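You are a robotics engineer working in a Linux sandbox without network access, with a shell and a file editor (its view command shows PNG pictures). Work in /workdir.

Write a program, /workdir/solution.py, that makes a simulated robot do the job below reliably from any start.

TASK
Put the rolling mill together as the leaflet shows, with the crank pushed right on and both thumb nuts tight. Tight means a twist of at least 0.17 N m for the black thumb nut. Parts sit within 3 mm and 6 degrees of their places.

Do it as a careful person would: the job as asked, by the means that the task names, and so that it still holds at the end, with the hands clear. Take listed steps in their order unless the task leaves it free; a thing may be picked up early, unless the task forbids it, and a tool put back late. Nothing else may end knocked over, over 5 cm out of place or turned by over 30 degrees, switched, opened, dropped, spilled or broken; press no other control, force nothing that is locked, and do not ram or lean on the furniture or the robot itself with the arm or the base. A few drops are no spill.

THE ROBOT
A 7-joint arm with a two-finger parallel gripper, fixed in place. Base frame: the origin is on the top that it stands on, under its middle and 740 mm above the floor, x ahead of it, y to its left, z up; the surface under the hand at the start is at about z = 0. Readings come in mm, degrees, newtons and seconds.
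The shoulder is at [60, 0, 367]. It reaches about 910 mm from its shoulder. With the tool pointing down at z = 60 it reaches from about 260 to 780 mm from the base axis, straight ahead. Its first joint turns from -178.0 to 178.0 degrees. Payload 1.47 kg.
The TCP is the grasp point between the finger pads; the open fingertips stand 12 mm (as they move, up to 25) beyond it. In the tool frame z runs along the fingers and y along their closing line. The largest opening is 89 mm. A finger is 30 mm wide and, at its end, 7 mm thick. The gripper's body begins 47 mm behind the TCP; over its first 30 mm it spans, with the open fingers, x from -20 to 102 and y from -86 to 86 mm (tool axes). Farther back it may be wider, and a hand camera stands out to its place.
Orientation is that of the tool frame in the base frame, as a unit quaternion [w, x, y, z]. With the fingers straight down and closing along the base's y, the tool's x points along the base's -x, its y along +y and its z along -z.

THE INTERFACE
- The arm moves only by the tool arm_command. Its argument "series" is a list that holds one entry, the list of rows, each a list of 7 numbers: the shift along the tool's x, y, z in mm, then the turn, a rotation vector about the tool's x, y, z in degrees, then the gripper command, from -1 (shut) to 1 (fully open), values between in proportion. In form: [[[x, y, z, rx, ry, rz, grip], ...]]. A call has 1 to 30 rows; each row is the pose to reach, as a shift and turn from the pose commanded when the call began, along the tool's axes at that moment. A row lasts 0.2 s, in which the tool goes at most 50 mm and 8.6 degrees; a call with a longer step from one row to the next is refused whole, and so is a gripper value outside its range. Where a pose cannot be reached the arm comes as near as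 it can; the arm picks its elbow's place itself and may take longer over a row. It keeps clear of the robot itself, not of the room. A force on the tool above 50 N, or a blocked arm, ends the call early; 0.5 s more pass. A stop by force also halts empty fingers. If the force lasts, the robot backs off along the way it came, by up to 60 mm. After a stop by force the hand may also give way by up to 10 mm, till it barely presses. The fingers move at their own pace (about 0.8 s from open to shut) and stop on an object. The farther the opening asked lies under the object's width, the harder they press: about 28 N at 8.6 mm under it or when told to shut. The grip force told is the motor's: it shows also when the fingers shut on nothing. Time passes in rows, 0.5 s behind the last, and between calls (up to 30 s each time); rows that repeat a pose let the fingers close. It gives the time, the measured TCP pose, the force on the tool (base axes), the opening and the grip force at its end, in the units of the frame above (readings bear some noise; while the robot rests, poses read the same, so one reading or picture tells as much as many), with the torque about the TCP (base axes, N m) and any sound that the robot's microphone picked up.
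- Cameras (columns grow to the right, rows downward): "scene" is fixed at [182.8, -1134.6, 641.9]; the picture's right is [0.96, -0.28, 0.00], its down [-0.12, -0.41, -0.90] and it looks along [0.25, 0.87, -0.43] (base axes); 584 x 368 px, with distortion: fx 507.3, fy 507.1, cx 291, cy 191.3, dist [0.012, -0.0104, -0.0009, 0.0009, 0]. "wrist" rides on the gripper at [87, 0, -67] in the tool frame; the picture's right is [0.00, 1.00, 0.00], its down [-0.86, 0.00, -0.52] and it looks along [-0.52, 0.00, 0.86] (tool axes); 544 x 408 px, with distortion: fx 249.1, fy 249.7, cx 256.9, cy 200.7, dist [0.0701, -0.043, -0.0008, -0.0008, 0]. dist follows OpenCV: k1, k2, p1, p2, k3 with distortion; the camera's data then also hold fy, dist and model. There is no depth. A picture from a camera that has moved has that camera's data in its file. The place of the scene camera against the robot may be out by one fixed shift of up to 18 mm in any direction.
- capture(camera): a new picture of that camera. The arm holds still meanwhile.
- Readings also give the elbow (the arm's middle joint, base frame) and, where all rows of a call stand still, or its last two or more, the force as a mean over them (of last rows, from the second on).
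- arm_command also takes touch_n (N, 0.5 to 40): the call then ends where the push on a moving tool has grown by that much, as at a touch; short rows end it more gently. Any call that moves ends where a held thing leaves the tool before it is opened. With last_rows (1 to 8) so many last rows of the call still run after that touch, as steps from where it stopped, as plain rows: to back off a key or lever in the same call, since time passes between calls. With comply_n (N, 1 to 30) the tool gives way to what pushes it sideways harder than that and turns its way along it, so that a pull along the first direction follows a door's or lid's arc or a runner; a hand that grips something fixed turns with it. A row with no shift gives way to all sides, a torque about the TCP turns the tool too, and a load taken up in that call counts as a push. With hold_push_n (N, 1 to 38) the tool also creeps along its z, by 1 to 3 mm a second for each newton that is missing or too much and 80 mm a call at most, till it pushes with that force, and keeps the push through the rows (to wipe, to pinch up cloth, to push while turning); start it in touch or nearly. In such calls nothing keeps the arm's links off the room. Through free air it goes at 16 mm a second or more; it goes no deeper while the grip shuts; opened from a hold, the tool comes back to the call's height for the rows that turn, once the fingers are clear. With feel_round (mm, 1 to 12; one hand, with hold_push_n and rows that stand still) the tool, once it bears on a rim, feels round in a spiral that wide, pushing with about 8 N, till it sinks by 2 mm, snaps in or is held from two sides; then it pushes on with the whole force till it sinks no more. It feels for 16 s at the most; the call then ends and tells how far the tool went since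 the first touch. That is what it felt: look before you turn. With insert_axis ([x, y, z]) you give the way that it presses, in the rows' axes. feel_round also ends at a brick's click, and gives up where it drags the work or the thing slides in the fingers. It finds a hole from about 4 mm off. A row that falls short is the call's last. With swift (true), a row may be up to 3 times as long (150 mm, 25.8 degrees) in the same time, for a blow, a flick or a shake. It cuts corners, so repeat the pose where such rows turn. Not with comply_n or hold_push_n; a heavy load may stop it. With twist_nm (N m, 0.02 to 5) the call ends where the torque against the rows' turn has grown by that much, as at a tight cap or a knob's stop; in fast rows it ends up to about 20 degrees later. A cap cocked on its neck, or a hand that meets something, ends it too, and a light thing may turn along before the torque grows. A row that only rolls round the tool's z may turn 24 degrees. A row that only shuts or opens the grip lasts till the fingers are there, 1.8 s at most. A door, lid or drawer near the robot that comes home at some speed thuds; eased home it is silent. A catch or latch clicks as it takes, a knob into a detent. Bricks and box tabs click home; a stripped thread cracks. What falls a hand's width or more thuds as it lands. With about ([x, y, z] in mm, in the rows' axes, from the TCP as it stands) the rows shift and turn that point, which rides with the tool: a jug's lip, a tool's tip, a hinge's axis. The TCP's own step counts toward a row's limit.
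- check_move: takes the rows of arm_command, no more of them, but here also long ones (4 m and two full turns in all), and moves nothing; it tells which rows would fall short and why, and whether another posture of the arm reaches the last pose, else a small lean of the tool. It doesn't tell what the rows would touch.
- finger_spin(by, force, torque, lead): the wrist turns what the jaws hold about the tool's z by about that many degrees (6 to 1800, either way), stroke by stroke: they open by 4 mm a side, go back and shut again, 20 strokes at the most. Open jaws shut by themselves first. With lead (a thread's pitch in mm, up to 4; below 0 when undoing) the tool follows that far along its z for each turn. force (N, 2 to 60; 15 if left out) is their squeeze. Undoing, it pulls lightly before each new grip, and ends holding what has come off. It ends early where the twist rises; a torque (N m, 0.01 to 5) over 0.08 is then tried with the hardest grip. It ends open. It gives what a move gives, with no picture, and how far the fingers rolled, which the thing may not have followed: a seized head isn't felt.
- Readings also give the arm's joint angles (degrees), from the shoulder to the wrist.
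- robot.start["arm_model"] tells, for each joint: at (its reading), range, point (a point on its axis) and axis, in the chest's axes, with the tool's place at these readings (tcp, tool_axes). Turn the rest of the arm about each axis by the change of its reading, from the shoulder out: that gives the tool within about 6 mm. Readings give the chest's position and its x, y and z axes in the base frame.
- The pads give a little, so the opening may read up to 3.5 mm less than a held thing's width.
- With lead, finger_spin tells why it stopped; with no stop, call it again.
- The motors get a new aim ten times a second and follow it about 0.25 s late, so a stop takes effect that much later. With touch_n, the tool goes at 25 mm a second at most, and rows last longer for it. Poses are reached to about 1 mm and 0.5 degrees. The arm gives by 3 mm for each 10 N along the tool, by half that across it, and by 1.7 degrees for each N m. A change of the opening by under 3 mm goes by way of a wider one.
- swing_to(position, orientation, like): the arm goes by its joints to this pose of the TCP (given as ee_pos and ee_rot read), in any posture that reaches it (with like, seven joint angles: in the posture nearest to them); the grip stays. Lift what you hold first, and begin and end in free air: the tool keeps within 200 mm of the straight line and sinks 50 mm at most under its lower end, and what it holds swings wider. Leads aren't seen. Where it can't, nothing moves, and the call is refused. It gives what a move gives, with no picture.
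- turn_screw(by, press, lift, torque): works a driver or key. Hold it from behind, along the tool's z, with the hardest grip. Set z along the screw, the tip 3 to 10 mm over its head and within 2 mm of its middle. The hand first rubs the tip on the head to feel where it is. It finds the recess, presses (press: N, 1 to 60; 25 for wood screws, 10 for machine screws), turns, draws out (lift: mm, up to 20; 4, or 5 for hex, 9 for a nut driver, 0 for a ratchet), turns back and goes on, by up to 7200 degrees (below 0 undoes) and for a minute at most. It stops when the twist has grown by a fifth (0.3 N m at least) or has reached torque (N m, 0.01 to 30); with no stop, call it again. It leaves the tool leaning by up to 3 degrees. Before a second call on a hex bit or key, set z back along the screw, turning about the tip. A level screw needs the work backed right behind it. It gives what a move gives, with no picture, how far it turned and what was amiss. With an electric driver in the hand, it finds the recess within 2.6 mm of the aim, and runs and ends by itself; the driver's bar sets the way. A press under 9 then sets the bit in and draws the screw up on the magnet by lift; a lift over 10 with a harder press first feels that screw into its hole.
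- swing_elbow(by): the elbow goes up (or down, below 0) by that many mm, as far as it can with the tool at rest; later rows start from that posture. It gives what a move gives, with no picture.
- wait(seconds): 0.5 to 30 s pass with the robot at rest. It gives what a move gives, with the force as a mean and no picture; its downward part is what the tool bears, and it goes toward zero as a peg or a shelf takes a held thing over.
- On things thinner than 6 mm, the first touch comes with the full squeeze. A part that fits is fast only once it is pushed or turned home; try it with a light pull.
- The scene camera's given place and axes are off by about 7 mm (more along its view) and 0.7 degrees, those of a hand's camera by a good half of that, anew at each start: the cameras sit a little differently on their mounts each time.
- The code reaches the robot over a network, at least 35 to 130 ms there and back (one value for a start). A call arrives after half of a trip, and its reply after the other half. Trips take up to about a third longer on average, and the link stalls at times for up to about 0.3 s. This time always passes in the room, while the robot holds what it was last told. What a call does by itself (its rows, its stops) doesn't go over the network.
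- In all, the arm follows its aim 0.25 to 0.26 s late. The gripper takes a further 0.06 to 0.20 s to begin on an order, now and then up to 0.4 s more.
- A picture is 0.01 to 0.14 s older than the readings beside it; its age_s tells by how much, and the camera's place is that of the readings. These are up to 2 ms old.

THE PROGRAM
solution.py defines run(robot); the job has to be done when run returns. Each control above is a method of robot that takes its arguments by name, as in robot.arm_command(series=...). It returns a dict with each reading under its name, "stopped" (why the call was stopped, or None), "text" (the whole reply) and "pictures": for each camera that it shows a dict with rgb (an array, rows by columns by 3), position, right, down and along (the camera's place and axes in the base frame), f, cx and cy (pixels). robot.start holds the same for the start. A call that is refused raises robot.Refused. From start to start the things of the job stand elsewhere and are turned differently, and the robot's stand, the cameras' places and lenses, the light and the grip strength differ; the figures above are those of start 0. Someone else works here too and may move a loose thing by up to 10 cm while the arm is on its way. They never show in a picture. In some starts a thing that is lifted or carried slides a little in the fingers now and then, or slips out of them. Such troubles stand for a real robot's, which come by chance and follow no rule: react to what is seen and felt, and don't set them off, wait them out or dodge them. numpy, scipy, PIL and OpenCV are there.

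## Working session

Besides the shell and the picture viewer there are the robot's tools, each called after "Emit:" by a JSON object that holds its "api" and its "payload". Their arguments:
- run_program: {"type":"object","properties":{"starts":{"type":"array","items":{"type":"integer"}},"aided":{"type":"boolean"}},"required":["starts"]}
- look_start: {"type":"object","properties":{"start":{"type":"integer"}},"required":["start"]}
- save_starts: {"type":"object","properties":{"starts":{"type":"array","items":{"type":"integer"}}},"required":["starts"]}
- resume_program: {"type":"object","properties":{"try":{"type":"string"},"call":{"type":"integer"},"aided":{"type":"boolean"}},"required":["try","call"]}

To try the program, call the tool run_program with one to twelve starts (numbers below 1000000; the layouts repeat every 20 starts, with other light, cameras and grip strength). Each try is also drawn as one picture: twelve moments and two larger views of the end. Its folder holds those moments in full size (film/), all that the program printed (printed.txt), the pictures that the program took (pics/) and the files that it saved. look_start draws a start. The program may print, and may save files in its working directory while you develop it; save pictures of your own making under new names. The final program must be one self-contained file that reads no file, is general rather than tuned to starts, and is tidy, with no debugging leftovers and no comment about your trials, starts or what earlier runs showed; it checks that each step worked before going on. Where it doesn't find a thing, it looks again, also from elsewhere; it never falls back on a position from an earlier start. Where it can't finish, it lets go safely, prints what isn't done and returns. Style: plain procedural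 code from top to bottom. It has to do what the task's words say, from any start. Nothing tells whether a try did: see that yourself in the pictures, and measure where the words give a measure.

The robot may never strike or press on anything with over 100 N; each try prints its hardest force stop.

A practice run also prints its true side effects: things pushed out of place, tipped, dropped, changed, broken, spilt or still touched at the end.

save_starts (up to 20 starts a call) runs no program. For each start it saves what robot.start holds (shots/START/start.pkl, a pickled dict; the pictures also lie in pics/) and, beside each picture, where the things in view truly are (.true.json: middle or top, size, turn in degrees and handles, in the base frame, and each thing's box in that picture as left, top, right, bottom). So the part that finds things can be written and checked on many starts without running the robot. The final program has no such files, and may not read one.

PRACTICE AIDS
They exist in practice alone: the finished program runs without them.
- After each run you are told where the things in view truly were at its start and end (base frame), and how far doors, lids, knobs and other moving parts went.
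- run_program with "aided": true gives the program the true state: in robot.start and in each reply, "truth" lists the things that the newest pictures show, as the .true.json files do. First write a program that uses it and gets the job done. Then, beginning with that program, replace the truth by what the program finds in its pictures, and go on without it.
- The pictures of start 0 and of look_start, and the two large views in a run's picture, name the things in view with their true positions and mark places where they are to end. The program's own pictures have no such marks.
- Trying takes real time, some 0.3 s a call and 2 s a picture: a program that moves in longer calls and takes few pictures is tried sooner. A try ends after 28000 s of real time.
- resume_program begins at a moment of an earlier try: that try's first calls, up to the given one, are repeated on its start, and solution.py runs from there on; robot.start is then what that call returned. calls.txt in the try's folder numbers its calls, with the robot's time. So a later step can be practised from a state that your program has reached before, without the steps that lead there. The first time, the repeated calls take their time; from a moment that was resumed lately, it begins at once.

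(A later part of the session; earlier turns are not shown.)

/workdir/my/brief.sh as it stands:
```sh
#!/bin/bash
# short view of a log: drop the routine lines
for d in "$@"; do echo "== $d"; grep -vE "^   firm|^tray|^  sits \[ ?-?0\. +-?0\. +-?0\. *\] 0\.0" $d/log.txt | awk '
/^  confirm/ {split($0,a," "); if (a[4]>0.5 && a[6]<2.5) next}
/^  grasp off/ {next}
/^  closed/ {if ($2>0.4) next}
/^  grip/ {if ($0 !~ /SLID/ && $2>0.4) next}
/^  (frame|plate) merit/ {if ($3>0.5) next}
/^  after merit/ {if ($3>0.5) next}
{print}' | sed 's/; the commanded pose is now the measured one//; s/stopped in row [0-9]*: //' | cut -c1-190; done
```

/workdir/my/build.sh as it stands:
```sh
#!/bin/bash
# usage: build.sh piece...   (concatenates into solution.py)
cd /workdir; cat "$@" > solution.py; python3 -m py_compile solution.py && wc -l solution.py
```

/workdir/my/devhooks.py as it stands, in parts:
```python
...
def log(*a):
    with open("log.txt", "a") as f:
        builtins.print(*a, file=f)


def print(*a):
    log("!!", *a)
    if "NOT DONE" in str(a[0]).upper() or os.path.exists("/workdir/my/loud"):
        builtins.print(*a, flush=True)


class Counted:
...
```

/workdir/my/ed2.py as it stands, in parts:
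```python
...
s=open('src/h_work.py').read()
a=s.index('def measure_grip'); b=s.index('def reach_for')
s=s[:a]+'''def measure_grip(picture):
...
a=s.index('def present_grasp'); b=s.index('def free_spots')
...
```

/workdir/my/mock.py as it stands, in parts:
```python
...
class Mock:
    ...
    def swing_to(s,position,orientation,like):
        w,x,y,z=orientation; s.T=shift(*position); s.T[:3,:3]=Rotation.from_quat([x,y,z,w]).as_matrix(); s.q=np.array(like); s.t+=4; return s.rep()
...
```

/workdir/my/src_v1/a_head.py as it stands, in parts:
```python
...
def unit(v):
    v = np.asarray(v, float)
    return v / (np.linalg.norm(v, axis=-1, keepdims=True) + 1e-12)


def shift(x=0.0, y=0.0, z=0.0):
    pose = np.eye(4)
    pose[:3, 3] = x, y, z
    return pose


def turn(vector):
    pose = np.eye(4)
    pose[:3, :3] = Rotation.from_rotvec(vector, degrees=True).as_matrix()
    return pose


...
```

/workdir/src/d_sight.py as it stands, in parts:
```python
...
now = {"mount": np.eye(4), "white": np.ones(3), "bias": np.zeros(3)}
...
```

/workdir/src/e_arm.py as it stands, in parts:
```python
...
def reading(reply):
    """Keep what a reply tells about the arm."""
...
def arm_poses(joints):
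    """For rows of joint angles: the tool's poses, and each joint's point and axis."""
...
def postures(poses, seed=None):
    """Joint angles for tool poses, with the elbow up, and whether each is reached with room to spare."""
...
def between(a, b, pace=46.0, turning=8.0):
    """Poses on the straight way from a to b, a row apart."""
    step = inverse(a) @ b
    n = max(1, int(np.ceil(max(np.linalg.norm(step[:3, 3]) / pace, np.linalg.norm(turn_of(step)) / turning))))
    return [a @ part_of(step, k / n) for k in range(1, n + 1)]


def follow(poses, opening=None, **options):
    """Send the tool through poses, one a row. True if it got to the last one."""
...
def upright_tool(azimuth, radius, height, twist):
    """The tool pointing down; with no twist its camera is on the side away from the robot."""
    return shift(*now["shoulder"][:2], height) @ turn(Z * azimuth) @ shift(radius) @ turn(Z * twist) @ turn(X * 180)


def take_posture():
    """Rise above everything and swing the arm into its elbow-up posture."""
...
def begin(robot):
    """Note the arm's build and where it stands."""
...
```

Emit:
{"api": "run_program", "payload": {"starts": [0,3,4,5,10,13]}}

```text
start 0: the program crashed; ended at 377 s after 212 calls; force stops 0; side effects: none; picture: runs/023_start0/film.png
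truly, at the start (base frame, mm): rolling mill frame middle [527.0, 38.0, 74.0], turned 48.0 degrees; bronze bearing block middle [308.0, -263.0, 24.0], turned -111.0 degrees; bronze bearing block middle [267.0, -351.0, 16.0], turned -9.0 degrees; bronze bearing block middle [424.0, 161.0, 16.0], turned -18.0 degrees; bronze bearing block middle [425.0, -71.0, 24.0], turned -41.0 degrees; long shaft roller middle [243.0, -50.0, 28.0], turned 46.0 degrees; steel pressure block middle [381.0, -180.0, 14.0], turned -39.0 degrees; grooved roller middle [280.0, -105.0, 28.0], turned 46.0 degrees; steel pressure block middle [336.0, 26.0, 14.0], turned 155.0 degrees; yellow gear guard middle [412.0, 77.0, 9.0], turned -15.0 degrees; mill top plate middle [525.0, 234.0, 26.0], turned 135.0 degrees; brass adjusting gear middle [646.0, 136.0, 21.0], turned 45.0 degrees; brass adjusting gear middle [706.0, 196.0, 21.0], turned 45.0 degrees; red adjusting handle middle [763.0, 405.0, 12.0], turned 142.0 degrees; rolling mill crank middle [768.0, 258.0, 37.0], turned 21.0 degrees; black thumb nut middle [638.0, -5.0, 8.0], turned -97.0 degrees
truly, at the end (base frame, mm): rolling mill frame middle [527.0, 38.0, 74.0], turned 48.0 degrees; bronze bearing block middle [510.0, 19.0, 97.0], turned -132.0 degrees; bronze bearing block middle [564.0, 79.0, 97.0], turned 48.0 degrees; bronze bearing block middle [510.0, 20.0, 66.0], turned -132.0 degrees; long shaft roller middle [542.0, 56.0, 66.0], turned 48.0 degrees; steel pressure block middle [510.0, 19.0, 118.0], turned -132.0 degrees; grooved roller middle [534.0, 46.0, 97.0], turned 48.0 degrees; steel pressure block middle [563.0, 79.0, 118.0], turned 48.0 degrees; yellow gear guard middle [328.0, -240.0, 62.0], turned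 -180.0 degrees; mill top plate middle [525.0, 234.0, 26.0], turned 135.0 degrees; brass adjusting gear middle [646.0, 136.0, 21.0], turned 45.0 degrees; brass adjusting gear middle [706.0, 196.0, 21.0], turned 45.0 degrees; red adjusting handle middle [763.0, 405.0, 12.0], turned 142.0 degrees; rolling mill crank middle [768.0, 258.0, 37.0], turned 21.0 degrees; black thumb nut middle [638.0, -5.0, 8.0], turned -97.0 degrees; black thumb nut middle [775.0, 146.0, 16.0], turned 150.0 degrees
Traceback (most recent call last):
  File "solution.py", line 1771, in run
    part = fit(left[0])
  File "solution.py", line 1634, in fit
    pick(part, hold)
    ~~~~^^^^^^^^^^^^
  File "solution.py", line 1307, in pick
    tool = reach_for(part, hold)
  File "solution.py", line 1296, in reach_for
    confirm(part, picture)
    ~~~~~~~^^^^^^^^^^^^^^^
  File "solution.py", line 1261, in confirm
    doubts.extend([dict(part)] * (merit > 0.2))
                  ~~~~~~~~~~~~~^~~~~~~~~~~~~~~
TypeError: can't multiply sequence by non-int of type 'numpy.bool'

start 3: the program ran to its end; ended at 1295 s after 546 calls; force stops 0; side effects: none; picture: runs/023_start3/film.png
truly, at the start (base frame, mm): rolling mill frame middle [513.0, 50.0, 74.0], turned 52.0 degrees; bronze bearing block middle [400.0, -373.0, 16.0], turned 31.0 degrees; bronze bearing block middle [339.0, -322.0, 24.0], turned -152.0 degrees; bronze bearing block middle [302.0, -255.0, 24.0], turned -158.0 degrees; bronze bearing block middle [512.0, -195.0, 24.0], turned -2.0 degrees; long shaft roller middle [289.0, -101.0, 28.0], turned 45.0 degrees; steel pressure block middle [478.0, -265.0, 12.0], turned -78.0 degrees; grooved roller middle [325.0, -157.0, 28.0], turned 45.0 degrees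; steel pressure block middle [301.0, -396.0, 6.0], turned 117.0 degrees; yellow gear guard middle [542.0, -93.0, 54.0], turned -121.0 degrees; mill top plate middle [824.0, 271.0, 20.0], turned -153.0 degrees; brass adjusting gear middle [697.0, 110.0, 21.0], turned 45.0 degrees; brass adjusting gear middle [757.0, 170.0, 21.0], turned 45.0 degrees; red adjusting handle middle [652.0, -16.0, 26.0], turned 50.0 degrees; rolling mill crank middle [697.0, 424.0, 23.0], turned -73.0 degrees; black thumb nut middle [670.0, 46.0, 8.0], turned 125.0 degrees
truly, at the end (base frame, mm): rolling mill frame middle [513.0, 50.0, 74.0], turned 52.0 degrees; bronze bearing block middle [547.0, 94.0, 97.0], turned 53.0 degrees; bronze bearing block middle [547.0, 93.0, 66.0], turned 52.0 degrees; long shaft roller middle [527.0, 68.0, 66.0], turned 53.0 degrees; steel pressure block middle [547.0, 94.0, 118.0], turned -127.0 degrees; grooved roller middle [520.0, 58.0, 97.0], turned 53.0 degrees; yellow gear guard middle [485.0, 13.0, 66.0], turned 53.0 degrees; mill top plate middle [523.0, 63.0, 138.0], turned -127.0 degrees; brass adjusting gear middle [499.0, 30.0, 141.0], turned 23.0 degrees; brass adjusting gear middle [547.0, 95.0, 141.0], turned 23.0 degrees; red adjusting handle middle [524.0, 63.0, 162.0], turned 53.0 degrees; rolling mill crank middle [568.0, 123.0, 47.0], turned 53.0 degrees; black thumb nut middle [530.0, 6.0, 143.0], turned 54.0 degrees; black thumb nut middle [515.0, 118.0, 143.0], turned 46.0 degrees; rolling mill leaflet middle [343.0, 218.0, 133.0], turned 50.0 degrees

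start 4: the program crashed; ended at 307 s after 160 calls; force stops 0; side effects: none; picture: runs/023_start4/film.png
truly, at the start (base frame, mm): rolling mill frame middle [586.0, 13.0, 74.0], turned -27.0 degrees; bronze bearing block middle [381.0, 70.0, 16.0], turned 77.0 degrees; bronze bearing block middle [234.0, -250.0, 24.0], turned -174.0 degrees; bronze bearing block middle [284.0, -181.0, 24.0], turned -9.0 degrees; bronze bearing block middle [431.0, 115.0, 16.0], turned 99.0 degrees; long shaft roller middle [242.0, -61.0, 28.0], turned 43.0 degrees; steel pressure block middle [551.0, -121.0, 6.0], turned 146.0 degrees; grooved roller middle [276.0, -118.0, 28.0], turned 43.0 degrees; steel pressure block middle [412.0, -202.0, 14.0], turned 93.0 degrees; yellow gear guard middle [361.0, -352.0, 54.0], turned 155.0 degrees; mill top plate middle [599.0, 239.0, 28.0], turned 45.0 degrees; brass adjusting gear middle [661.0, 145.0, 21.0], turned 45.0 degrees; brass adjusting gear middle [721.0, 205.0, 21.0], turned 45.0 degrees; red adjusting handle middle [483.0, 165.0, 12.0], turned 154.0 degrees; rolling mill crank middle [646.0, 357.0, 37.0], turned 108.0 degrees; black thumb nut middle [766.0, 74.0, 8.0], turned 119.0 degrees
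truly, at the end (base frame, mm): rolling mill frame middle [586.0, 13.0, 74.0], turned -27.0 degrees; bronze bearing block middle [636.0, -12.0, 97.0], turned 153.0 degrees; bronze bearing block middle [563.0, 25.0, 97.0], turned -27.0 degrees; bronze bearing block middle [564.0, 25.0, 66.0], turned 153.0 degrees; bronze bearing block middle [636.0, -12.0, 66.0], turned 153.0 degrees; long shaft roller middle [608.0, 2.0, 66.0], turned -27.0 degrees; steel pressure block middle [635.0, -11.0, 118.0], turned -27.0 degrees; grooved roller middle [593.0, 10.0, 97.0], turned -26.0 degrees; steel pressure block middle [565.0, 25.0, 118.0], turned 152.0 degrees; yellow gear guard middle [361.0, -352.0, 54.0], turned 155.0 degrees; mill top plate middle [599.0, 239.0, 28.0], turned 45.0 degrees; brass adjusting gear middle [661.0, 145.0, 21.0], turned 45.0 degrees; brass adjusting gear middle [721.0, 205.0, 21.0], turned 45.0 degrees; red adjusting handle middle [483.0, 165.0, 12.0], turned 154.0 degrees; rolling mill crank middle [646.0, 357.0, 37.0], turned 108.0 degrees; black thumb nut middle [766.0, 74.0, 8.0], turned 119.0 degrees
Traceback (most recent call last):
  File "solution.py", line 1771, in run
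    part = fit(left[0])
  File "solution.py", line 1634, in fit
    pick(part, hold)
    ~~~~^^^^^^^^^^^^
  File "solution.py", line 1307, in pick
    tool = reach_for(part, hold)
  File "solution.py", line 1296, in reach_for
    confirm(part, picture)
    ~~~~~~~^^^^^^^^^^^^^^^
  File "solution.py", line 1261, in confirm
    doubts.extend([dict(part)] * (merit > 0.2))
                  ~~~~~~~~~~~~~^~~~~~~~~~~~~~~
TypeError: can't multiply sequence by non-int of type 'numpy.bool'

start 5: the program ran to its end; ended at 572 s after 361 calls; force stops 1, the hardest at 50 N; side effects: none; picture: runs/023_start5/film.png
truly, at the start (base frame, mm): rolling mill frame middle [518.0, -30.0, 74.0], turned 64.0 degrees; bronze bearing block middle [447.0, -161.0, 20.0], turned -80.0 degrees; bronze bearing block middle [158.0, -225.0, 24.0], turned -61.0 degrees; bronze bearing block middle [238.0, -236.0, 24.0], turned -69.0 degrees; bronze bearing block middle [274.0, -342.0, 21.0], turned -145.0 degrees; long shaft roller middle [178.0, -76.0, 28.0], turned 45.0 degrees; steel pressure block middle [382.0, -238.0, 11.0], turned -97.0 degrees; grooved roller middle [214.0, -132.0, 28.0], turned 45.0 degrees; steel pressure block middle [325.0, -198.0, 14.0], turned -169.0 degrees; yellow gear guard middle [261.0, 52.0, 13.0], turned -160.0 degrees; mill top plate middle [405.0, 112.0, 12.0], turned 136.0 degrees; brass adjusting gear middle [577.0, 154.0, 21.0], turned 35.0 degrees; brass adjusting gear middle [647.0, 203.0, 21.0], turned 35.0 degrees; red adjusting handle middle [650.0, 408.0, 34.0], turned 56.0 degrees; rolling mill crank middle [669.0, 317.0, 37.0], turned -168.0 degrees; black thumb nut middle [666.0, 91.0, 16.0], turned -9.0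 degrees
truly, at the end (base frame, mm): rolling mill frame middle [518.0, -30.0, 74.0], turned 64.0 degrees; bronze bearing block middle [543.0, 19.0, 97.0], turned -116.0 degrees; bronze bearing block middle [543.0, 19.0, 66.0], turned 64.0 degrees; bronze bearing block middle [507.0, -53.0, 66.0], turned -116.0 degrees; bronze bearing block middle [507.0, -53.0, 97.0], turned -116.0 degrees; long shaft roller middle [529.0, -10.0, 66.0], turned 64.0 degrees; steel pressure block middle [507.0, -53.0, 118.0], turned -117.0 degrees; grooved roller middle [523.0, -21.0, 97.0], turned 64.0 degrees; steel pressure block middle [542.0, 19.0, 118.0], turned -116.0 degrees; yellow gear guard middle [259.0, -275.0, 17.0], turned -62.0 degrees; mill top plate middle [405.0, 112.0, 12.0], turned 136.0 degrees; brass adjusting gear middle [577.0, 154.0, 21.0], turned 35.0 degrees; brass adjusting gear middle [647.0, 203.0, 21.0], turned 35.0 degrees; red adjusting handle middle [650.0, 408.0, 34.0], turned 56.0 degrees; rolling mill crank middle [669.0, 317.0, 37.0], turned -168.0 degrees; black thumb nut middle [666.0, 91.0, 16.0], turned -9.0 degrees
Not done: guard, plate, nut, nut, gear, gear, handle, crank (the guard couldn't be fitted)

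start 10: the program ran to its end; ended at 662 s after 373 calls; force stops 0; side effects: mill guard on the floor; picture: runs/023_start10/film.png
truly, at the start (base frame, mm): rolling mill frame middle [442.0, 138.0, 74.0], turned -142.0 degrees; bronze bearing block middle [445.0, -178.0, 19.0], turned 175.0 degrees; bronze bearing block middle [268.0, 80.0, 24.0], turned -22.0 degrees; bronze bearing block middle [610.0, 70.0, 16.0], turned -131.0 degrees; bronze bearing block middle [508.0, 54.0, 16.0], turned 151.0 degrees; long shaft roller middle [219.0, -30.0, 28.0], turned 45.0 degrees; steel pressure block middle [325.0, 4.0, 14.0], turned -3.0 degrees; grooved roller middle [255.0, -86.0, 28.0], turned 45.0 degrees; steel pressure block middle [444.0, -15.0, 6.0], turned -179.0 degrees; yellow gear guard middle [254.0, -254.0, 62.0], turned -56.0 degrees; mill top plate middle [562.0, 287.0, 28.0], turned 43.0 degrees; brass adjusting gear middle [620.0, 191.0, 21.0], turned 43.0 degrees; brass adjusting gear middle [682.0, 249.0, 21.0], turned 43.0 degrees; red adjusting handle middle [763.0, 320.0, 34.0], turned 75.0 degrees; rolling mill crank middle [665.0, 363.0, 37.0], turned 171.0 degrees; black thumb nut middle [674.0, 67.0, 12.0], turned -142.0 degrees
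truly, at the end (base frame, mm): rolling mill frame middle [442.0, 138.0, 74.0], turned -142.0 degrees; bronze bearing block middle [399.0, 103.0, 97.0], turned -141.0 degrees; bronze bearing block middle [399.0, 103.0, 66.0], turned 38.0 degrees; bronze bearing block middle [463.0, 153.0, 66.0], turned -142.0 degrees; bronze bearing block middle [462.0, 153.0, 97.0], turned 40.0 degrees; long shaft roller middle [425.0, 124.0, 66.0], turned -142.0 degrees; steel pressure block middle [462.0, 152.0, 118.0], turned -141.0 degrees; grooved roller middle [435.0, 130.0, 97.0], turned -141.0 degrees; steel pressure block middle [400.0, 104.0, 118.0], turned -142.0 degrees; yellow gear guard middle [552.0, -351.0, -731.0], turned -12.0 degrees; mill top plate middle [562.0, 288.0, 28.0], turned 43.0 degrees; brass adjusting gear middle [620.0, 191.0, 21.0], turned 43.0 degrees; brass adjusting gear middle [682.0, 249.0, 21.0], turned 43.0 degrees; red adjusting handle middle [763.0, 320.0, 34.0], turned 75.0 degrees; rolling mill crank middle [665.0, 363.0, 37.0], turned 171.0 degrees; black thumb nut middle [674.0, 67.0, 12.0], turned -142.0 degrees
Not done: guard, plate, nut, nut, gear, gear, handle, crank (the guard couldn't be fitted)

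start 13: the program crashed; ended at 135 s after 65 calls; force stops 0; side effects: none; picture: runs/023_start13/film.png
truly, at the start (base frame, mm): rolling mill frame middle [481.0, 45.0, 74.0], turned 21.0 degrees; bronze bearing block middle [417.0, -83.0, 24.0], turned -21.0 degrees; bronze bearing block middle [446.0, -201.0, 24.0], turned 111.0 degrees; bronze bearing block middle [273.0, -326.0, 12.0], turned -118.0 degrees; bronze bearing block middle [400.0, -156.0, 24.0], turned 42.0 degrees; long shaft roller middle [280.0, -96.0, 28.0], turned 46.0 degrees; steel pressure block middle [499.0, -272.0, 6.0], turned 117.0 degrees; grooved roller middle [317.0, -152.0, 28.0], turned 46.0 degrees; steel pressure block middle [667.0, -33.0, 6.0], turned -117.0 degrees; yellow gear guard middle [565.0, -72.0, 54.0], turned -68.0 degrees; mill top plate middle [662.0, 354.0, 19.0], turned 148.0 degrees; brass adjusting gear middle [697.0, 110.0, 21.0], turned 45.0 degrees; brass adjusting gear middle [757.0, 170.0, 21.0], turned 45.0 degrees; red adjusting handle middle [626.0, 149.0, 42.0], turned -21.0 degrees; rolling mill crank middle [773.0, 242.0, 37.0], turned 138.0 degrees; black thumb nut middle [694.0, -92.0, 8.0], turned 111.0 degrees
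truly, at the end (base frame, mm): rolling mill frame middle [481.0, 44.0, 74.0], turned 21.0 degrees; bronze bearing block middle [534.0, 64.0, 66.0], turned 21.0 degrees; bronze bearing block middle [446.0, -201.0, 24.0], turned 111.0 degrees; bronze bearing block middle [273.0, -326.0, 12.0], turned -118.0 degrees; bronze bearing block middle [458.0, 35.0, 66.0], turned 21.0 degrees; long shaft roller middle [280.0, -96.0, 28.0], turned 46.0 degrees; steel pressure block middle [499.0, -272.0, 6.0], turned 117.0 degrees; grooved roller middle [317.0, -152.0, 28.0], turned 46.0 degrees; steel pressure block middle [667.0, -33.0, 6.0], turned -117.0 degrees; yellow gear guard middle [565.0, -72.0, 54.0], turned -68.0 degrees; mill top plate middle [662.0, 354.0, 19.0], turned 148.0 degrees; brass adjusting gear middle [697.0, 110.0, 21.0], turned 45.0 degrees; brass adjusting gear middle [757.0, 170.0, 21.0], turned 45.0 degrees; red adjusting handle middle [626.0, 149.0, 42.0], turned -21.0 degrees; rolling mill crank middle [773.0, 242.0, 37.0], turned 138.0 degrees; black thumb nut middle [694.0, -92.0, 8.0], turned 111.0 degrees
Traceback (most recent call last):
  File "solution.py", line 1771, in run
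    part = fit(left[0])
  File "solution.py", line 1634, in fit
    pick(part, hold)
    ~~~~^^^^^^^^^^^^
  File "solution.py", line 1307, in pick
    tool = reach_for(part, hold)
  File "solution.py", line 1296, in reach_for
    confirm(part, picture)
    ~~~~~~~^^^^^^^^^^^^^^^
  File "solution.py", line 1261, in confirm
    doubts.extend([dict(part)] * (merit > 0.2))
                  ~~~~~~~~~~~~~^~~~~~~~~~~~~~~
TypeError: can't multiply sequence by non-int of type 'numpy.bool'
```

```bash
cd /workdir; sort -k2 -n /tmp/mem.txt | tail -2; my/brief.sh runs/023_start3 runs/023_start10 | grep -v "^  insert off \[ *-\?[01]\.[0-9]* *-\?[01]\.[0-9]* *-\?[01]\.[0-9]* *\] True"
```

```text
07:03:05 1497 2487 2.66
07:04:05 1524 2460 1.03
== runs/023_start3
POSTURE [-51. -23.  11. 142.   5.  61. 137.]
  ELBOW 71 -> 5 [0.9 0.2] None
frame [522.8  62.1] 52.5 merit 0.77 easel 0.75 mount [-2.   2.7  0.5] [ 0.08 -0.48 -0.04] white [1.13 1.   0.92]
POSTURE [ -90.   11.  100.  136.  -15.   47. -135.]
found ease 0.75 roll 0.61 gear 0.69 nut 0.85 nut 0.83 plat 0.79 bear 0.79 guar 0.78 bear 0.77 pres 0.76 bear 0.73 bear 0.69 long 0.69 gear 0.69 groo 0.62 gear 0.59 cran 0.76? pres 0.70? hand
 bearing aside=False cost 0.5 lean 1 call 39 t=68
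!! bearing: it slipped in the fingers or out of them
  hunt bearing [ 346. -330.   25.] [(0.76, [338.0, -319.0, 23.0], 1)]
  examine bearing [ 338. -319.   23.] [(0.79, [338.0, -320.0, 23.0], 0)]
 bearing aside=False cost 0.5 lean 0 call 61 t=129
  sits [-0.7  0.1 -0.4] 2.1
 bearing aside=False cost 0.5 lean 0 call 75 t=155
  sits [-0.7  0.1 -1.4] 1.6
 long roller aside=False cost 0.1 lean 5 call 89 t=178
  sits [-0.6 -0.  -0.8] 0.4
 bearing aside=False cost 0.5 lean 1 call 103 t=202
  sits [ 0.3  0.2 -0.1] 0.8
 bearing aside=False cost 0.5 lean 2 call 117 t=226
  sits [0.7 0.3 1.3] 1.5
 grooved roller aside=False cost 0.1 lean 2 call 131 t=250
  insert off [ 0.2 -0.  28.7] True force [-0.2  0.5  2.5] gap 29.2
  feel: it sank and bears again, or is held from two sides [-2.6 -0.5  1.5] [-1.   1.2  6.8] 0
  sits [ 0.7 -0.4 -0. ] 0.8
 pressure block aside=False cost 4.2 lean 2 call 147 t=277
!! pressure block: the grasp missed
  examine pressure block [ 301. -396.    6.] [(0.8, [257.0, -318.0, 6.0], 1), (0.33, [260.0, -320.0, 22.0], 76)]
  examine pressure block [ 257. -318.    6.] [(0.81, [257.0, -318.0, 6.0], 1), (0.33, [265.0, -309.0, 22.0], 92)]
 pressure block aside=False cost 3.2 lean 1 call 162 t=300
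  ELBOW 56 -> 5 [0.7 0.1] None
  sits [-0.4  0.3  0.2] 1.0
  examine pressure block [ 479. -265.   12.] [(0.8, [479.0, -265.0, 12.0], 19), (0.41, [402.0, -313.0, 29.0], 87)]
 pressure block aside=False cost 3.4 lean 19 call 182 t=334
  sits [ 0.1 -0.1  0. ] 1.1
 guard aside=False cost 0.9 lean 0 call 196 t=356
  insert off [ 1.2 -0.1  6.9] True force [-0.4  0.7  1.1] gap 44.1
  feel: None [ 1.8 -1.1  5.9] [-0.8  0.8  8. ] 0
  feel: None [-0.5 -1.5  5. ] [-0.8  2.4  8. ] 0
  feel: None [-0.9 -2.4  4. ] [-0.8  2.8  8.1] 0
!! guard: it won't go in
  insert off [-0.3 -1.   4.3] True force [-0.4  1.   1.9] gap 44.1
  feel: None [-2.1 -1.   3. ] [-1.   2.6  8.4] 0
  feel: None [-3.9 -1.5  1.7] [-1.1  2.2  8.4] 0
  after merit 0.27
  examine guard [484.  12.  66.] [(0.58, [452.0, -36.0, 16.0], 95), (0.35, [438.0, -17.0, 30.0], 94)]
  examine guard [452. -36.  16.] [(0.61, [448.0, -33.0, 18.0], 90), (0.28, [428.0, 10.0, 26.0], 85)]
  sits [-3.9  5.2  6.4] 90.5
 guard aside=True cost 7.5 lean 50 call 234 t=486
  ELBOW 32 -> 2 [0.9 0.1] None
  confirm flat=True merit 0.55 moved 2.8 [2.8 2.3] tilt 90
  put down short 4.0 True force [-0.5 -0.3  0.9] tilt 0
  examine guard [ 429. -240.   66.] [(0.84, [387.0, -217.0, 17.0], 90), (0.44, [455.0, -261.0, 77.0], 4), (0.39, [381.0, -226.0, 30.0], 89)]
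  examine guard [ 387. -217.   17.] [(0.85, [386.0, -217.0, 17.0], 90), (0.33, [383.0, -227.0, 32.0], 86), (0.27, [414.0, -164.0, 71.0], 4)]
 guard aside=True cost 11.3 lean 20 call 256 t=522
POSTURE [ 50.  31. -68. 155. 110.  23. -87.]
  refused 320
  refused 420
  refused 520
  ELBOW 56 -> 6 [1.4 0.4] None
  put down short -0.1 True force [ 0.2 -0.8  0.8] tilt 10
  examine guard [ 481. -187.   63.] [(0.63, [430.0, -214.0, 17.0], 90)]
  examine guard [ 430. -214.   17.] [(0.84, [431.0, -216.0, 17.0], 90)]
 guard aside=True cost 8.1 lean 50 call 282 t=561
  put down short 0.1 True force [ 0.1 -0.2  0.3] tilt 0
 guard aside=False cost 0.7 lean 0 call 295 t=584
!! guard: it slipped in the fingers or out of them
POSTURE [  76.  -24.  -72.  146.  -32.   46. -121.]
  hunt guard [481.   0.  25.] [(0.81, [451.0, -114.0, 17.0], 90), (0.3, [490.0, -95.0, 62.0], 2)]
  examine guard [ 451. -114.   17.] [(0.81, [450.0, -114.0, 17.0], 90)]
 guard aside=True cost 8.3 lean 40 call 319 t=629
  put down short 0.3 True force [-0.3  0.5  0.9] tilt 0
 guard aside=False cost 0.7 lean 0 call 332 t=652
  sits [-0.2  0.6 -1.6] 0.7
 plate aside=True cost 9.8 lean 30 call 346 t=674
  put down short -0.3 True force [-0.4 -0.7 -2. ] tilt 0
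 plate aside=False cost 2.3 lean 0 call 359 t=698
  sits [ 0.3 -0.5 -1. ] 0.4
 nut aside=False cost 0.9 lean 1 call 373 t=718
  sits [-0.1  0.1 -0.3] 0.3
  nut rise 6.4 merit 0.85 tight False
  spin 807.2 [0.1 0.6 3.1] 1090.0 7 None 0
  spin 875.5 [0.1 0.4 6.6] 1080.0 7 None 0
  spin 895.3 [-0.   0.4  6.5] 12.0 2 the twist at the wrist rose to the torque asked for 0
  nut rise 0.3 merit 0.82 tight True
 nut aside=False cost 0.9 lean 1 call 398 t=899
  closed 0.32 [-0.1  0.1  0. ] 0.0
  sits [-0.1  0.1  0. ] 0.8
  nut rise 6.6 merit 0.84 tight False
  spin 987.7 [0.  0.5 2.3] 1100.0 7 None 0
  spin 1064.9 [-0.1  0.4  5.1] 1045.0 8 the twist at the wrist rose to the torque asked for 0
  nut rise 0.3 merit 0.90 tight True
 gear aside=False cost 2.1 lean 0 call 423 t=1072
  sits [-0.2 -0.2 -0.4] 0.4
 gear aside=False cost 3.4 lean 11 call 437 t=1096
  sits [0.1 0.4 1.1] 0.2
  examine handle [987. 157.  30.] []
  leads handle [(0.45, [652.0, -15.0, 34.0], 4)]
  examine handle [652. -15.  34.] [(0.7, [652.0, -16.0, 25.0], 1)]
 handle aside=False cost 0.0 lean 1 call 474 t=1154
  sits [ 0.3 -0.7 -1. ] 0.1
POSTURE [-52.   8.  61. 124.  -9.  53. -38.]
  examine crank [696. 424.  22.] [(0.77, [697.0, 424.0, 22.0], 80)]
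 crank aside=True cost 30.8 lean 22 call 495 t=1198
!! crank: it slipped in the fingers or out of them
  hunt crank [669.  14.  25.] [(0.7, [717.0, 153.0, 18.0], 86), (0.43, [742.0, 144.0, 19.0], 91)]
  examine crank [717. 153.  18.] [(0.69, [718.0, 153.0, 17.0], 87)]
 crank aside=True cost 8.8 lean 37 call 516 t=1241
  put down short -0.3 True force [ 0.7 -0.6  0.5] tilt 0
 crank aside=False cost 1.6 lean 20 call 530 t=1267
  insert off [-2.9  0.4  0.2] True force [ 0.3 -0.  -1.4] gap 22.1
  sits [-0.4  0.2 -0.6] 1.4
== runs/023_start10
POSTURE [  75.  -59.  -55.  135.  -45.   89. -141.]
frame [430.9 128.6] -141.7 merit 0.75 easel 0.71 mount [3.1 2.2 6.4] [-0.22 -0.15  0.57] white [1.01 1.   0.97]
found ease 0.71 roll 0.59 gear 0.54 nut 0.83 guar 0.78 plat 0.78 pres 0.67 pres 0.66 bear 0.66 gear 0.60 long 0.59 gear 0.57 hand 0.57 bear 0.56 bear 0.56 cran 0.55 groo 0.55 nut 0.64? bear 
 bearing aside=False cost 0.6 lean 0 call 34 t=55
  sits [ 0.  -0.1  0.2] 0.9
 bearing aside=False cost 0.9 lean 10 call 48 t=103
  sits [0.6 0.1 1.4] 0.2
 long roller aside=False cost 2.0 lean 26 call 62 t=128
!! long roller: it slipped in the fingers or out of them
  hunt long roller [218. -46.  25.] [(0.6, [220.0, -28.0, 28.0], 2), (0.28, [209.0, -40.0, 28.0], 1)]
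  examine long roller [220. -28.  28.] [(0.61, [220.0, -29.0, 28.0], 3), (0.37, [209.0, -40.0, 28.0], 3)]
 long roller aside=False cost 2.0 lean 20 call 84 t=168
  sits [-1.2  0.1  0. ] 0.4
 bearing aside=False cost 0.6 lean 0 call 100 t=199
  sits [-0.   0.1  0.2] 1.5
  examine bearing [ 445. -177.   12.] [(0.72, [446.0, -177.0, 19.0], 23), (0.28, [467.0, -232.0, 30.0], 92)]
 bearing aside=False cost 1.1 lean 23 call 118 t=227
  sits [-0.2 -0.4  0.2] 1.3
 grooved roller aside=False cost 0.3 lean 12 call 132 t=250
  sits [0.  0.3 1. ] 0.4
 pressure block aside=False cost 3.5 lean 3 call 147 t=277
  closed 0.28 [ 0.2 -0.1  0. ] 0.0
  sits [ 0.2  0.1 -0.5] 1.8
 pressure block aside=False cost 2.5 lean 2 call 161 t=300
  sits [-0.7 -0.2 -0.1] 1.0
 guard aside=False cost 1.8 lean 0 call 175 t=322
  after merit 0.50
  examine guard [481. 168.  66.] [(0.69, [479.0, 168.0, 69.0], 0), (0.32, [498.0, 170.0, 32.0], 91)]
  sits [ 0.9 -1.2  2.7] 0.9
 guard aside=False cost 1.2 lean 0 call 193 t=352
  grip 0.73 drop 4 [0.54 0.56 0.59 0.68 0.73 0.63 0.57 0.55 0.55 0.53 0.52] SLID
  insert off [-1.1  0.6  6.8] True force [0.2 1.  1.4] gap 44.6
  feel: None [-3.5  1.6  4.6] [-0.7 -0.3  8.8] 0
  feel: None [-4.5  0.   3.3] [-1.4 -1.9  8.8] 0
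  feel: None [-3.3 -0.7  2.3] [-1.1 -0.6  9. ] 0
  after merit 0.24
  examine guard [481. 168.  66.] [(0.67, [517.0, 203.0, 27.0], 94), (0.29, [514.0, 218.0, 36.0], 92)]
  examine guard [517. 203.  27.] [(0.59, [519.0, 203.0, 30.0], 92), (0.25, [526.0, 208.0, 55.0], 2)]
 guard aside=True cost 34.2 lean 18 call 221 t=433
  put down short 0.9 True force [ 0.2 -0.4 -0.3] tilt 92
  examine guard [ 396. -128.   21.] [(0.72, [396.0, -128.0, 18.0], 90), (0.35, [442.0, -95.0, 66.0], 1), (0.25, [424.0, -70.0, 40.0], 94)]
 guard aside=True cost 12.6 lean 10 call 238 t=461
  put down short -0.8 True force [-0.1 -0.6  1.9] tilt 20
  examine guard [ 395. -130.   61.] [(0.77, [353.0, -106.0, 18.0], 90), (0.44, [360.0, -95.0, 32.0], 88), (0.3, [328.0, -81.0, 33.0], 93)]
  examine guard [ 353. -106.   18.] [(0.73, [353.0, -106.0, 17.0], 90), (0.38, [346.0, -116.0, 27.0], 90)]
 guard aside=True cost 12.5 lean 10 call 259 t=495
  put down short 0.1 True force [-0.3 -0.4  0.3] tilt 20
  examine guard [ 396. -131.   62.] [(0.34, [353.0, -108.0, 12.0], 83), (0.3, [428.0, -138.0, 73.0], 3)]
  hunt guard [ 396. -131.   25.] [(0.71, [354.0, -107.0, 18.0], 90), (0.32, [362.0, -95.0, 33.0], 89), (0.28, [346.0, -118.0, 32.0], 91)]
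  examine guard [ 354. -107.   18.] [(0.78, [354.0, -107.0, 17.0], 90)]
 guard aside=True cost 8.2 lean 40 call 289 t=548
  ELBOW 39 -> 4 [1.5 0.1] None
!! guard: it slipped in the fingers or out of them
POSTURE [ 32. -10. -64. 143. -14.  41.  62.]
  hunt guard [ 384. -139.   25.] []
  ELBOW 33 -> 5 [4.4 0.2] None
  leads guard []
  leads guard []
  leads guard []
  leads guard []
!! Not done: guard, plate, nut, nut, gear, gear, handle, crank (the guard couldn't be fitted)
```

```bash
cd /workdir; sed -i 's/        doubts.extend(\[dict(part)\] \* (merit > 0.2))/        if merit > 0.2:\n            doubts.append(dict(part))/' src/h_work.py; cat > my/brief.sh <<'EOF'
#!/bin/bash
# short view of a log: drop the routine lines
for d in "$@"; do echo "== $d"; grep -vE "^   firm|^tray|^  sits|^  ELBOW|^found|^  nut rise 6" $d/log.txt | awk '
/^  confirm/ {split($0,a," "); if (a[4]>0.5 && a[6]<2.5) next}
/^  grasp off/ {next}
/^  closed/ {if ($2>0.3) next}
/^  grip/ {if ($0 !~ /SLID/ && $2>0.4) next}
/^  (frame|plate) merit/ {if ($3>0.5) next}
/^  after merit/ {if ($3>0.52) next}
/^  insert off \[ *-?[01]\.[0-9]* +-?[01]\.[0-9]* +-?[01]\.[0-9]* *\]/ {next}
/^  spin .* None 0/ {next}
/^ [a-z ]* aside=False/ {sub(/ aside=False cost.*call/,""); sub(/ t=.*/,""); printf "%s;",$0; p=1; next}
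{if (p) printf "\n"; p=0; print} END {if (p) printf "\n"}' | sed 's/; the commanded pose is now the measured one//; s/stopped in row [0-9]*: //; s/\.0,/,/g; s/\.0\]/]/g; s/the twist at the wrist rose to the //; s/, (0\.[23][0-9]*, \[[^)]*)//g' | cut -c1-260; done
EOF
my/brief.sh runs/023_start5 runs/023_start0 runs/023_start4 runs/023_start13
```

```text
== runs/023_start5
POSTURE [  26.    1.    8.  108.   -0.   70. -146.]
frame [524.  -17.2] 63.6 merit 0.76 easel 0.72 mount [-1.9  3.4 -2.2] [ 0.15 -0.04  0.08] white [1. 1. 1.]
 bearing 34; bearing 48;
  insert off [-0.2 -0.2  3.7] True force [-1.4  2.4  5.2] gap 23.9
  feel: it sank and bears again, or is held from two sides [ 0.2  0.8 -1.9] [-1.2  0.2  8.4] 0
 long roller 64;
!! long roller: stopped on the way: the force on the tool passed its limit at 50 N (the readings are from after the stop)
  grip 0.22 drop 0  
!! long roller: it has turned in the fingers
  put down short 8.9 True force [-0.6 -0.4 -1. ] tilt 0
  examine long roller [451. 199.  25.] [(0.7, [451, 198, 19], 5)]
 long roller 84;
  examine bearing [ 273. -342.   20.] [(0.81, [273, -342, 20], 17)]
 bearing 102;
  examine bearing [ 446. -162.   19.] [(0.81, [446, -162, 20], 20)]
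 bearing 120;
  grip 0.70 drop 2 [0.5  0.69 0.7  0.6  0.47 0.45 0.48 0.48 0.44 0.41 0.35] SLID
 grooved roller 134;
POSTURE [ 22. -17. -72. 167. -29.  37. -67.]
  examine pressure block [ 382. -239.   10.] [(0.79, [381, -238, 9], 13)]
 pressure block 154;
  examine pressure block [ 324. -199.   12.] [(0.81, [325, -198, 14], 2)]
 pressure block 172;
  examine guard [259.  52.  12.] [(0.73, [260, 51, 13], 90)]
 guard aside=True cost 12.8 lean 15 call 190 t=339
  put down short 0.0 True force [-0.2  0.1  0.1] tilt 20
  examine guard [ 334. -200.   63.] [(0.88, [304, -184, 16], 90)]
  examine guard [ 304. -184.   16.] [(0.82, [304, -185, 17], 90)]
 guard aside=True cost 13.0 lean 10 call 211 t=374
POSTURE [   4.   14.  -60.  158. -111.  -17.   89.]
  refused 320
  refused 420
  refused 520
SHORT [103.5  21.6] [ -27.   46.  -14.   79. -175.  -94.  169.] [-33.  42.  -0.  95.  -3. 103.  -2.]
POSTURE [ -27.   46.  -14.   79. -175.  -94.  169.]
!! guard: the arm falls short
  put down short -0.2 True force [0.1 0.4 1.2] tilt 40
POSTURE [ -10.   33.  -61.  120. -141.  -49.  170.]
  examine guard [ 259. -275.   55.] [(0.82, [257, -271, 17], 90)]
 guard aside=True cost 12.2 lean 10 call 239 t=419
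  put down short 0.6 True force [0.2 0.  0.3] tilt 20
  examine guard [ 260. -275.   63.] [(0.9, [242, -244, 17], 90)]
  examine guard [ 242. -244.   17.] [(0.82, [241, -244, 17], 90)]
 guard aside=True cost 12.9 lean 10 call 260 t=453
  put down short 0.3 True force [-1.  -0.1 -0.1] tilt 20
  examine guard [ 260. -275.   62.] [(0.89, [243, -244, 17], 90)]
  examine guard [ 243. -244.   17.] [(0.85, [242, -244, 17], 90)]
 guard aside=True cost 13.2 lean 10 call 281 t=489
POSTURE [  -5.   14.  -62.  156. -120.  -15.  118.]
  refused 320
  refused 420
  refused 520
SHORT [102.5  22.4] [ -43.   46.  -19.   80. -169.  -94.  175.] [-57.  42.   0.  95.   3. 103.   2.]
POSTURE [ -43.   46.  -19.   80. -169.  -94.  175.]
!! guard: the arm falls short
  put down short 0.4 True force [-0.1  0.   0.5] tilt 40
SHORT [ 7.1 19. ] [  2.  88. -98. 131. -97. -95. 176.] [-59.  -8.  -0. 154.  -0.  34.  85.]
POSTURE [  2.  88. -98. 131. -97. -95. 176.]
!! guard: the arm falls short
POSTURE [  2.  87. -98. 131. -97. -94. 175.]
SHORT [159.4  36.5] [  1.  86. -99. 130. -98. -95. 175.] [-72. -19.  -0. 137.  -0.  62.  90.]
POSTURE [  1.  86. -99. 130. -98. -95. 175.]
!! guard: the arm falls short
POSTURE [  -0.   85. -100.  129.  -99.  -95.  175.]
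SHORT [141.1  35.5] [  -1.   83. -100.  129. -101.  -95.  176.] [-72. -19.  -0. 137.  -0.  62.  90.]
POSTURE [  -1.   83. -100.  129. -101.  -95.  176.]
!! guard: the arm falls short
POSTURE [  -2.   82. -101.  128. -102.  -95.  175.]
SHORT [121.8  34.8] [  -3.   81. -102.  128. -103.  -95.  175.] [-72. -19.  -0. 137.  -0.  62.  90.]
POSTURE [  -3.   81. -102.  128. -103.  -95.  175.]
!! guard: the arm falls short
POSTURE [  -3.   79. -103.  127. -104.  -94.  175.]
SHORT [104.7  34.2] [  -4.   78. -103.  127. -105.  -95.  175.] [-72. -19.  -0. 137.  -0.  62.  90.]
POSTURE [  -4.   78. -103.  127. -105.  -95.  175.]
!! guard: the arm falls short
POSTURE [  -5.   77. -104.  126. -106.  -95.  175.]
SHORT [85.  33.9] [  -5.   76. -105.  125. -107.  -94.  175.] [-72. -19.  -0. 137.  -0.  62.  90.]
POSTURE [  -5.   76. -105.  125. -107.  -94.  175.]
!! guard: the arm falls short
POSTURE [  -6.   75. -106.  125. -108.  -95.  175.]
SHORT [68.9 33.5] [  -6.   74. -106.  125. -109.  -95.  175.] [-72. -19.  -0. 137.  -0.  62.  90.]
POSTURE [  -6.   74. -106.  125. -109.  -95.  175.]
!! guard: the arm falls short
POSTURE [  -7.   72. -107.  124. -110.  -95.  176.]
SHORT [56.9 32.7] [  -7.   72. -107.  124. -110.  -95.  176.] [-72. -19.  -0. 137.  -0.  62.  90.]
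POSTURE [  -7.   72. -107.  124. -110.  -95.  176.]
!! guard: the arm falls short
POSTURE [  -7.   71. -108.  124. -111.  -95.  175.]
SHORT [41.4 32.3] [  -7.   69. -109.  123. -113.  -95.  176.] [-72. -19.  -0. 137.  -0.  62.  90.]
POSTURE [  -7.   69. -109.  123. -113.  -95.  176.]
!! guard: the arm falls short
POSTURE [  -7.   68. -110.  123. -113.  -95.  175.]
SHORT [31.6 31.8] [  -8.   68. -110.  123. -114.  -95.  175.] [-72. -19.  -0. 137.  -0.  62.  90.]
POSTURE [  -8.   68. -110.  123. -114.  -95.  175.]
!! guard: the arm falls short
POSTURE [  -8.   68. -111.  123. -114.  -95.  175.]
SHORT [27.  31.3] [  -8.   66. -111.  123. -115.  -94.  175.] [-72. -19.  -0. 137.  -0.  62.  90.]
POSTURE [  -8.   66. -111.  123. -115.  -94.  175.]
!! guard: the arm falls short
POSTURE [  -8.   66. -112.  123. -116.  -95.  175.]
SHORT [25.3 30.8] [  -8.   66. -112.  123. -116.  -95.  175.] [-72. -19.  -0. 137.  -0.  62.  90.]
POSTURE [  -8.   66. -112.  123. -116.  -95.  175.]
!! guard: the arm falls short
POSTURE [  -8.   66. -113.  123. -116.  -95.  175.]
SHORT [25.7 30.7] [  -8.   65. -113.  123. -116.  -95.  175.] [-72. -19.  -0. 137.  -0.  62.  90.]
POSTURE [  -8.   65. -113.  123. -116.  -95.  175.]
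!! guard: the arm falls short
!! Not done: guard, plate, nut, nut, gear, gear, handle, crank (the guard couldn't be fitted)
POSTURE [  -8.   65. -113.  123. -117.  -95.  175.]
SHORT [56.2  0.4] [ -15.   50.  -91.  106. -129.  -81.  133.] [-70. -14.  -0. 127.  -0.  68.  -0.]
POSTURE [ -15.   50.  -91.  106. -129.  -81.  133.]
== runs/023_start0
POSTURE [  94.  -40.  -64.  125.  -36.   78. -135.]
frame [536.7  49.6] 48.2 merit 0.76 easel 0.74 mount [2.  6.  6.9] [ 0.26 -0.03 -0.12] white [1.   1.   0.99]
 bearing 34; bearing 48; long roller 62;
POSTURE [-82.  -9.  60. 166.  24.  42. -91.]
 bearing 78; bearing 92; grooved roller 106;
  grip 0.55 drop 1 [0.41 0.55 0.33 0.28 0.3  0.28 0.29 0.23 0.21 0.23 0.2 ] SLID
 pressure block 120; pressure block 134;
  examine guard [412.  77.   9.] [(0.86, [412, 77, 9], 90), (0.46, [405, 88, 26], 90)]
 guard aside=True cost 13.8 lean 10 call 152 t=273
!! guard: it slipped in the fingers or out of them
  hunt guard [ 403. -113.   25.] [(0.64, [332, 77, 12], 92), (0.41, [326, 61, 29], 87)]
  examine guard [332.  77.  12.] [(0.85, [332, 75, 14], 94)]
 guard aside=True cost 12.9 lean 14 call 174 t=313
  put down short 0.1 True force [-0.6  0.2  0.5] tilt 20
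  examine guard [ 327. -241.   62.] [(0.55, [311, -256, 11], 90)]
  examine guard [ 311. -256.   11.] [(0.79, [310, -262, 16], 91)]
 guard aside=True cost 8.3 lean 41 call 195 t=347
  put down short -1.3 True force [0.3 0.  0.7] tilt 0
 guard 208;
POSTURE [ -15.  -13.  -65.  166.   78.   38. -152.]
  confirm flat=True merit 0.36 moved 1.5 [1.5 0.2] tilt 0
== runs/023_start4
POSTURE [  89.  -39.  -67.  129.  -37.   73. -140.]
frame [599.6   7.6] -27.1 merit 0.78 easel 0.61 mount [ 1.8 -0.   9.4] [ 0.62  0.38 -0.17] white [1.01 1.   0.95]
 bearing 34; bearing 49; long roller 63; bearing 77; bearing 91; grooved roller 105;
  insert off [ 0.1  0.1 24.2] True force [ 0.9 -1.2  0.5] gap 29.6
  feel: None [-3.1  0.5 -0.5] [ 0.5 -0.1  8.2] 0
POSTURE [-140.  -28.  137.  112.   26.   50.   11.]
  examine grooved roller [594.  10.  97.] [(0.46, [593, 10, 96], 177)]
 pressure block 128; pressure block 142; guard 158;
  confirm flat=True merit 0.41 moved 1.3 [1.3 0.9] tilt 0
== runs/023_start13
POSTURE [-63. -13.   6. 129.   1.  64. 122.]
frame [495.4  50.2] 20.6 merit 0.69 easel 0.67 mount [  0.3   1.3 -11.5] [-0.12  0.06  0.37] white [1.05 1.   0.83]
 bearing 35; bearing 49;
  grip 0.61 drop 4 [0.37 0.38 0.44 0.55 0.61 0.51 0.39 0.38 0.35 0.36 0.32] SLID
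 long roller 63;
  confirm flat=True merit 0.48 moved 0.9 [0.9 0.5] tilt 2
```

```bash
cd /workdir; grep -h "swing_to" runs/023_start*/trace.txt | sed -E "s/.*'like': \[([^]]*)\].*joint angles: \[([^]]*)\].*/\1 ; \2/" | python -c "
import sys,numpy as np
for l in sys.stdin:
    a,b=[np.array(eval('['+x+']')) for x in l.split(';')]; print(a.round(),b.round())
" | head -30; head -c 900 runs/023_start5/calls.txt; echo; sed -n 212,226p runs/023_start5/calls.txt | cut -c1-260; cat my/tj.py
```

```text
[ 20. -31.  -0. 130.   0.  81.  -0.] [ 20. -31.   0. 130.   0.  81.  -0.]
[-14. -31.  -0. 130.   0.  81.  -0.] [-14. -31.  -0. 131.  -0.  81.   0.]
[-47. -31.  -0. 130.   0.  81.  -0.] [-46. -31.  -1. 130.  -0.  81.   0.]
[  3. -31.   0. 130.   0.  81.   0.] [  2. -31.   0. 130.   0.  81.   0.]
[-26. -31.   0. 130.   0.  81.   0.] [-26. -31.  -0. 130.  -0.  81.   0.]
[-52. -31.   0. 130.   0.  81.   0.] [-51. -31.  -0. 130.  -0.  81.   0.]
[-34. -31.   0. 130.  -0.  81.   0.] [-32. -31.  -1. 131.  -0.  81.   0.]
[ 15. -31.   0. 130.  -0.  81.   0.] [ 14. -31.   0. 130.   0.  81.   0.]
[ 10. -31.   0. 130.  -0.  81.   0.] [ 10. -31.   0. 130.   0.  81.   0.]
[ 13. -31.   0. 130.  -0.  81.   0.] [ 13. -31.   0. 130.   0.  81.   0.]
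[ 15. -31.   0. 130.   0.  81.   0.] [ 14. -31.   0. 130.   0.  81.  -0.]
[  6. -31.   0. 130.   0.  81.   0.] [  6. -31.   0. 130.   0.  81.  -0.]
[ 39. -31.  -0. 130.  -0.  81.   0.] [ 38. -31.   0. 130.  -0.  81.   0.]
[-36. -31.  -0. 130.  -0.  81.   0.] [-35. -31.  -1. 130.  -1.  81.   1.]
[-51. -31.  -0. 130.  -0.  81.   0.] [-51. -31.   0. 130.  -0.  81.   0.]
[-66. -31.  -0. 130.  -0.  81.   0.] [-66. -31.   0. 130.   0.  81.   0.]
1 1.0 s arm_command
2 4.6 s swing_to
3 7.4 s arm_command
4 7.4 s capture
5 11.4 s arm_command
6 11.4 s capture
7 12.9 s arm_command
8 13.1 s capture
9 14.6 s arm_command
10 14.6 s capture
11 16.0 s arm_command
12 16.1 s capture
13 17.4 s arm_command
14 17.5 s capture
15 19.6 s arm_command
16 19.6 s capture
17 21.0 s arm_command
18 21.0 s capture
19 28.4 s arm_command
20 28.5 s capture
21 31.5 s arm_command
22 31.5 s capture
23 34.4 s arm_command
24 34.5 s capture
25 37.9 s arm_command
26 37.9 s capture
27 41.2 s arm_command
28 41.2 s capture
29 44.4 s arm_command
30 44.5 s capture
31 47.7 s arm_command
32 47.7 s capture
33 51.5 s arm_command
34 51.6 s capture
35 79.4 s arm_command
36 79.5 s capture
37 80.6 s arm_command
38 84.2 s arm_command
39 85.3 s arm_command
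40 85.4 s capture
41 87.0 s arm_command
42 90.3 s arm_command
43 90.3 s capture
44 91.5 s arm_command
45 96.9 s arm_command
46
212 379.4 s arm_command
213 379.4 s capture
214 382.7 s arm_command
215 386.2 s arm_command
216 388.0 s arm_command
217 388.0 s capture
218 389.5 s arm_command
219 391.8 s arm_command
220 394.3 s arm_command
221 395.0 s arm_command
222 395.8 s arm_command
223 397.3 s arm_command
224 398.3 s swing_elbow
225 398.4 s capture
226 399.4 s arm_command
import sys,re,math
d,a,b=sys.argv[1],int(sys.argv[2]),int(sys.argv[3])
for l in open(d+'/trace.txt'):
    m=re.match(r'(ERR \[[^]]*\] \[[^]]*\] )?(\d+) (\w+) (.*)',l)
    if m and a<=int(m.group(2))<=b and 'joint angles' in l:
        g=lambda k:[round(float(x)) for x in re.search(k+r': \[([^]]*)\]',l).group(1).split(',')]
        p=g('ee_pos'); print(m.group(2),m.group(3)[:9],re.search(r'rows=\d+',l).group(0),re.search(r'clock: [\d.]+',l).group(0)[7:],'az',round(math.degrees(math.atan2(p[1],p[0]-60))),'r',round(math.hypot(p[1],p[0]-60)),'z',p[2],g('joint angles'),'el',g('elbow')[2],'STOP' if 'stopped' in l else '')
```

```bash
cd /workdir; cat > my/m_swing.py <<'EOF'


def run(robot):
    begin(Counted(robot, 0)); now["clock"] = 0
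    take_posture()
    rng = np.random.default_rng(1); out = []
    for i in range(70):
        while True:
            same = i % 7 == 6
            pose = upright_tool(rng.uniform(-80, 60), rng.uniform(300, 620), rng.uniform(400, 470), rng.uniform(-150, 150)) @ turn(rng.normal(0, 15, 3))
            if i % 7 == 5: pose = now["aim"] @ turn(Z * 0)
            if i % 7 == 3: pose = shift(z=3) @ now["aim"]
            j, ok = postures([pose])
            if ok[0] or i % 7 in (3, 5): break
        j = j[0]; j0 = now["joints"].copy(); t0 = now["clock"]
        path = arm_poses(np.linspace(j0, j, 40))[0][:, :3, 3]
        d = unit(path[-1] - path[0]); s = np.clip((path - path[0]) @ d, 0, np.linalg.norm(path[-1] - path[0]))
        dev = np.linalg.norm(path - path[0] - s[:, None] * d, axis=1).max(); sink = min(path[0, 2], path[-1, 2]) - path[:, 2].min()
        x, y, z, w = Rotation.from_matrix(pose[:3, :3]).as_quat()
        try:
            r = reading(now["robot"].swing_to(position=pose[:3, 3].tolist(), orientation=[w, x, y, z], like=j.tolist()))
        except robot.Refused as e:
            log(i, "REFUSED", f"dev {dev:.0f} sink {sink:.0f}", (j - j0).round(), str(e)[:150] if i < 15 else ""); continue
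        e1 = (now["tool"] - pose)[:3, 3]; t1 = now["clock"] - t0; j1 = now["joints"].copy()
        now["aim"] = pose
        goal = shift(*rng.normal(0, 12, 3)) @ pose @ turn(Z * (60 * np.sign(j[6]) if i % 7 in (2, 4) else 0))
        follow(between(pose, goal)); now["aim"] = goal
        e2 = (now["tool"] - goal)[:3, 3]
        log(i, f"dev {dev:.0f} sink {sink:.0f} dist {np.linalg.norm(path[-1] - path[0]):.0f} dj {np.abs(j - j0).max():.0f}@{np.abs(j - j0).argmax() + 1} dt {t1:.1f} miss {np.abs(j1 - j).max():.0f}", e1.round(1), e2.round(1), f"drift {np.abs(now['joints'] - postures([goal], j)[0][0]).max():.0f}")
        out.append((e1, e2))
    pickle.dump(out, open("out.pkl", "wb"))
EOF
my/build.sh $(cat my/pieces) my/devhooks.py my/m_swing.py; grep -h swing_to runs/023_start5/trace.txt | head -1 | cut -c200-900
```

```text
1888 solution.py
185520983623973e-17)], 'like': [38.50429500887319, -31.104668588416967, -0.00023085152710285061, 130.31989874407338, -0.008505639627451171, 80.79038637152236, 0.001656534568084446]} rows=0 | clock: 4.6 | ee_pos: [310.1, 198.9, 419.5] | ee_rot: [0.002, 0.944, 0.329, 0.002] | ft_force: [-0.2, 0.1, -0.5] | ft_torque: [0.03, -0.01, 0.01] | finger_gap: 88.9 | gripper_force: 0.1 | joint angles: [38.4, -31.3, 0.2, 130.5, -0.1, 80.7, 0.2] | elbow: [-23.2, -65.8, 644.9] | chest position: [-0.1, -0.0, 367.1] | chest axes: [[1.0, 0.0, 0.0], [0.0, 1.0, 0.0], [0.0, 0.0, 1.0]]
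```

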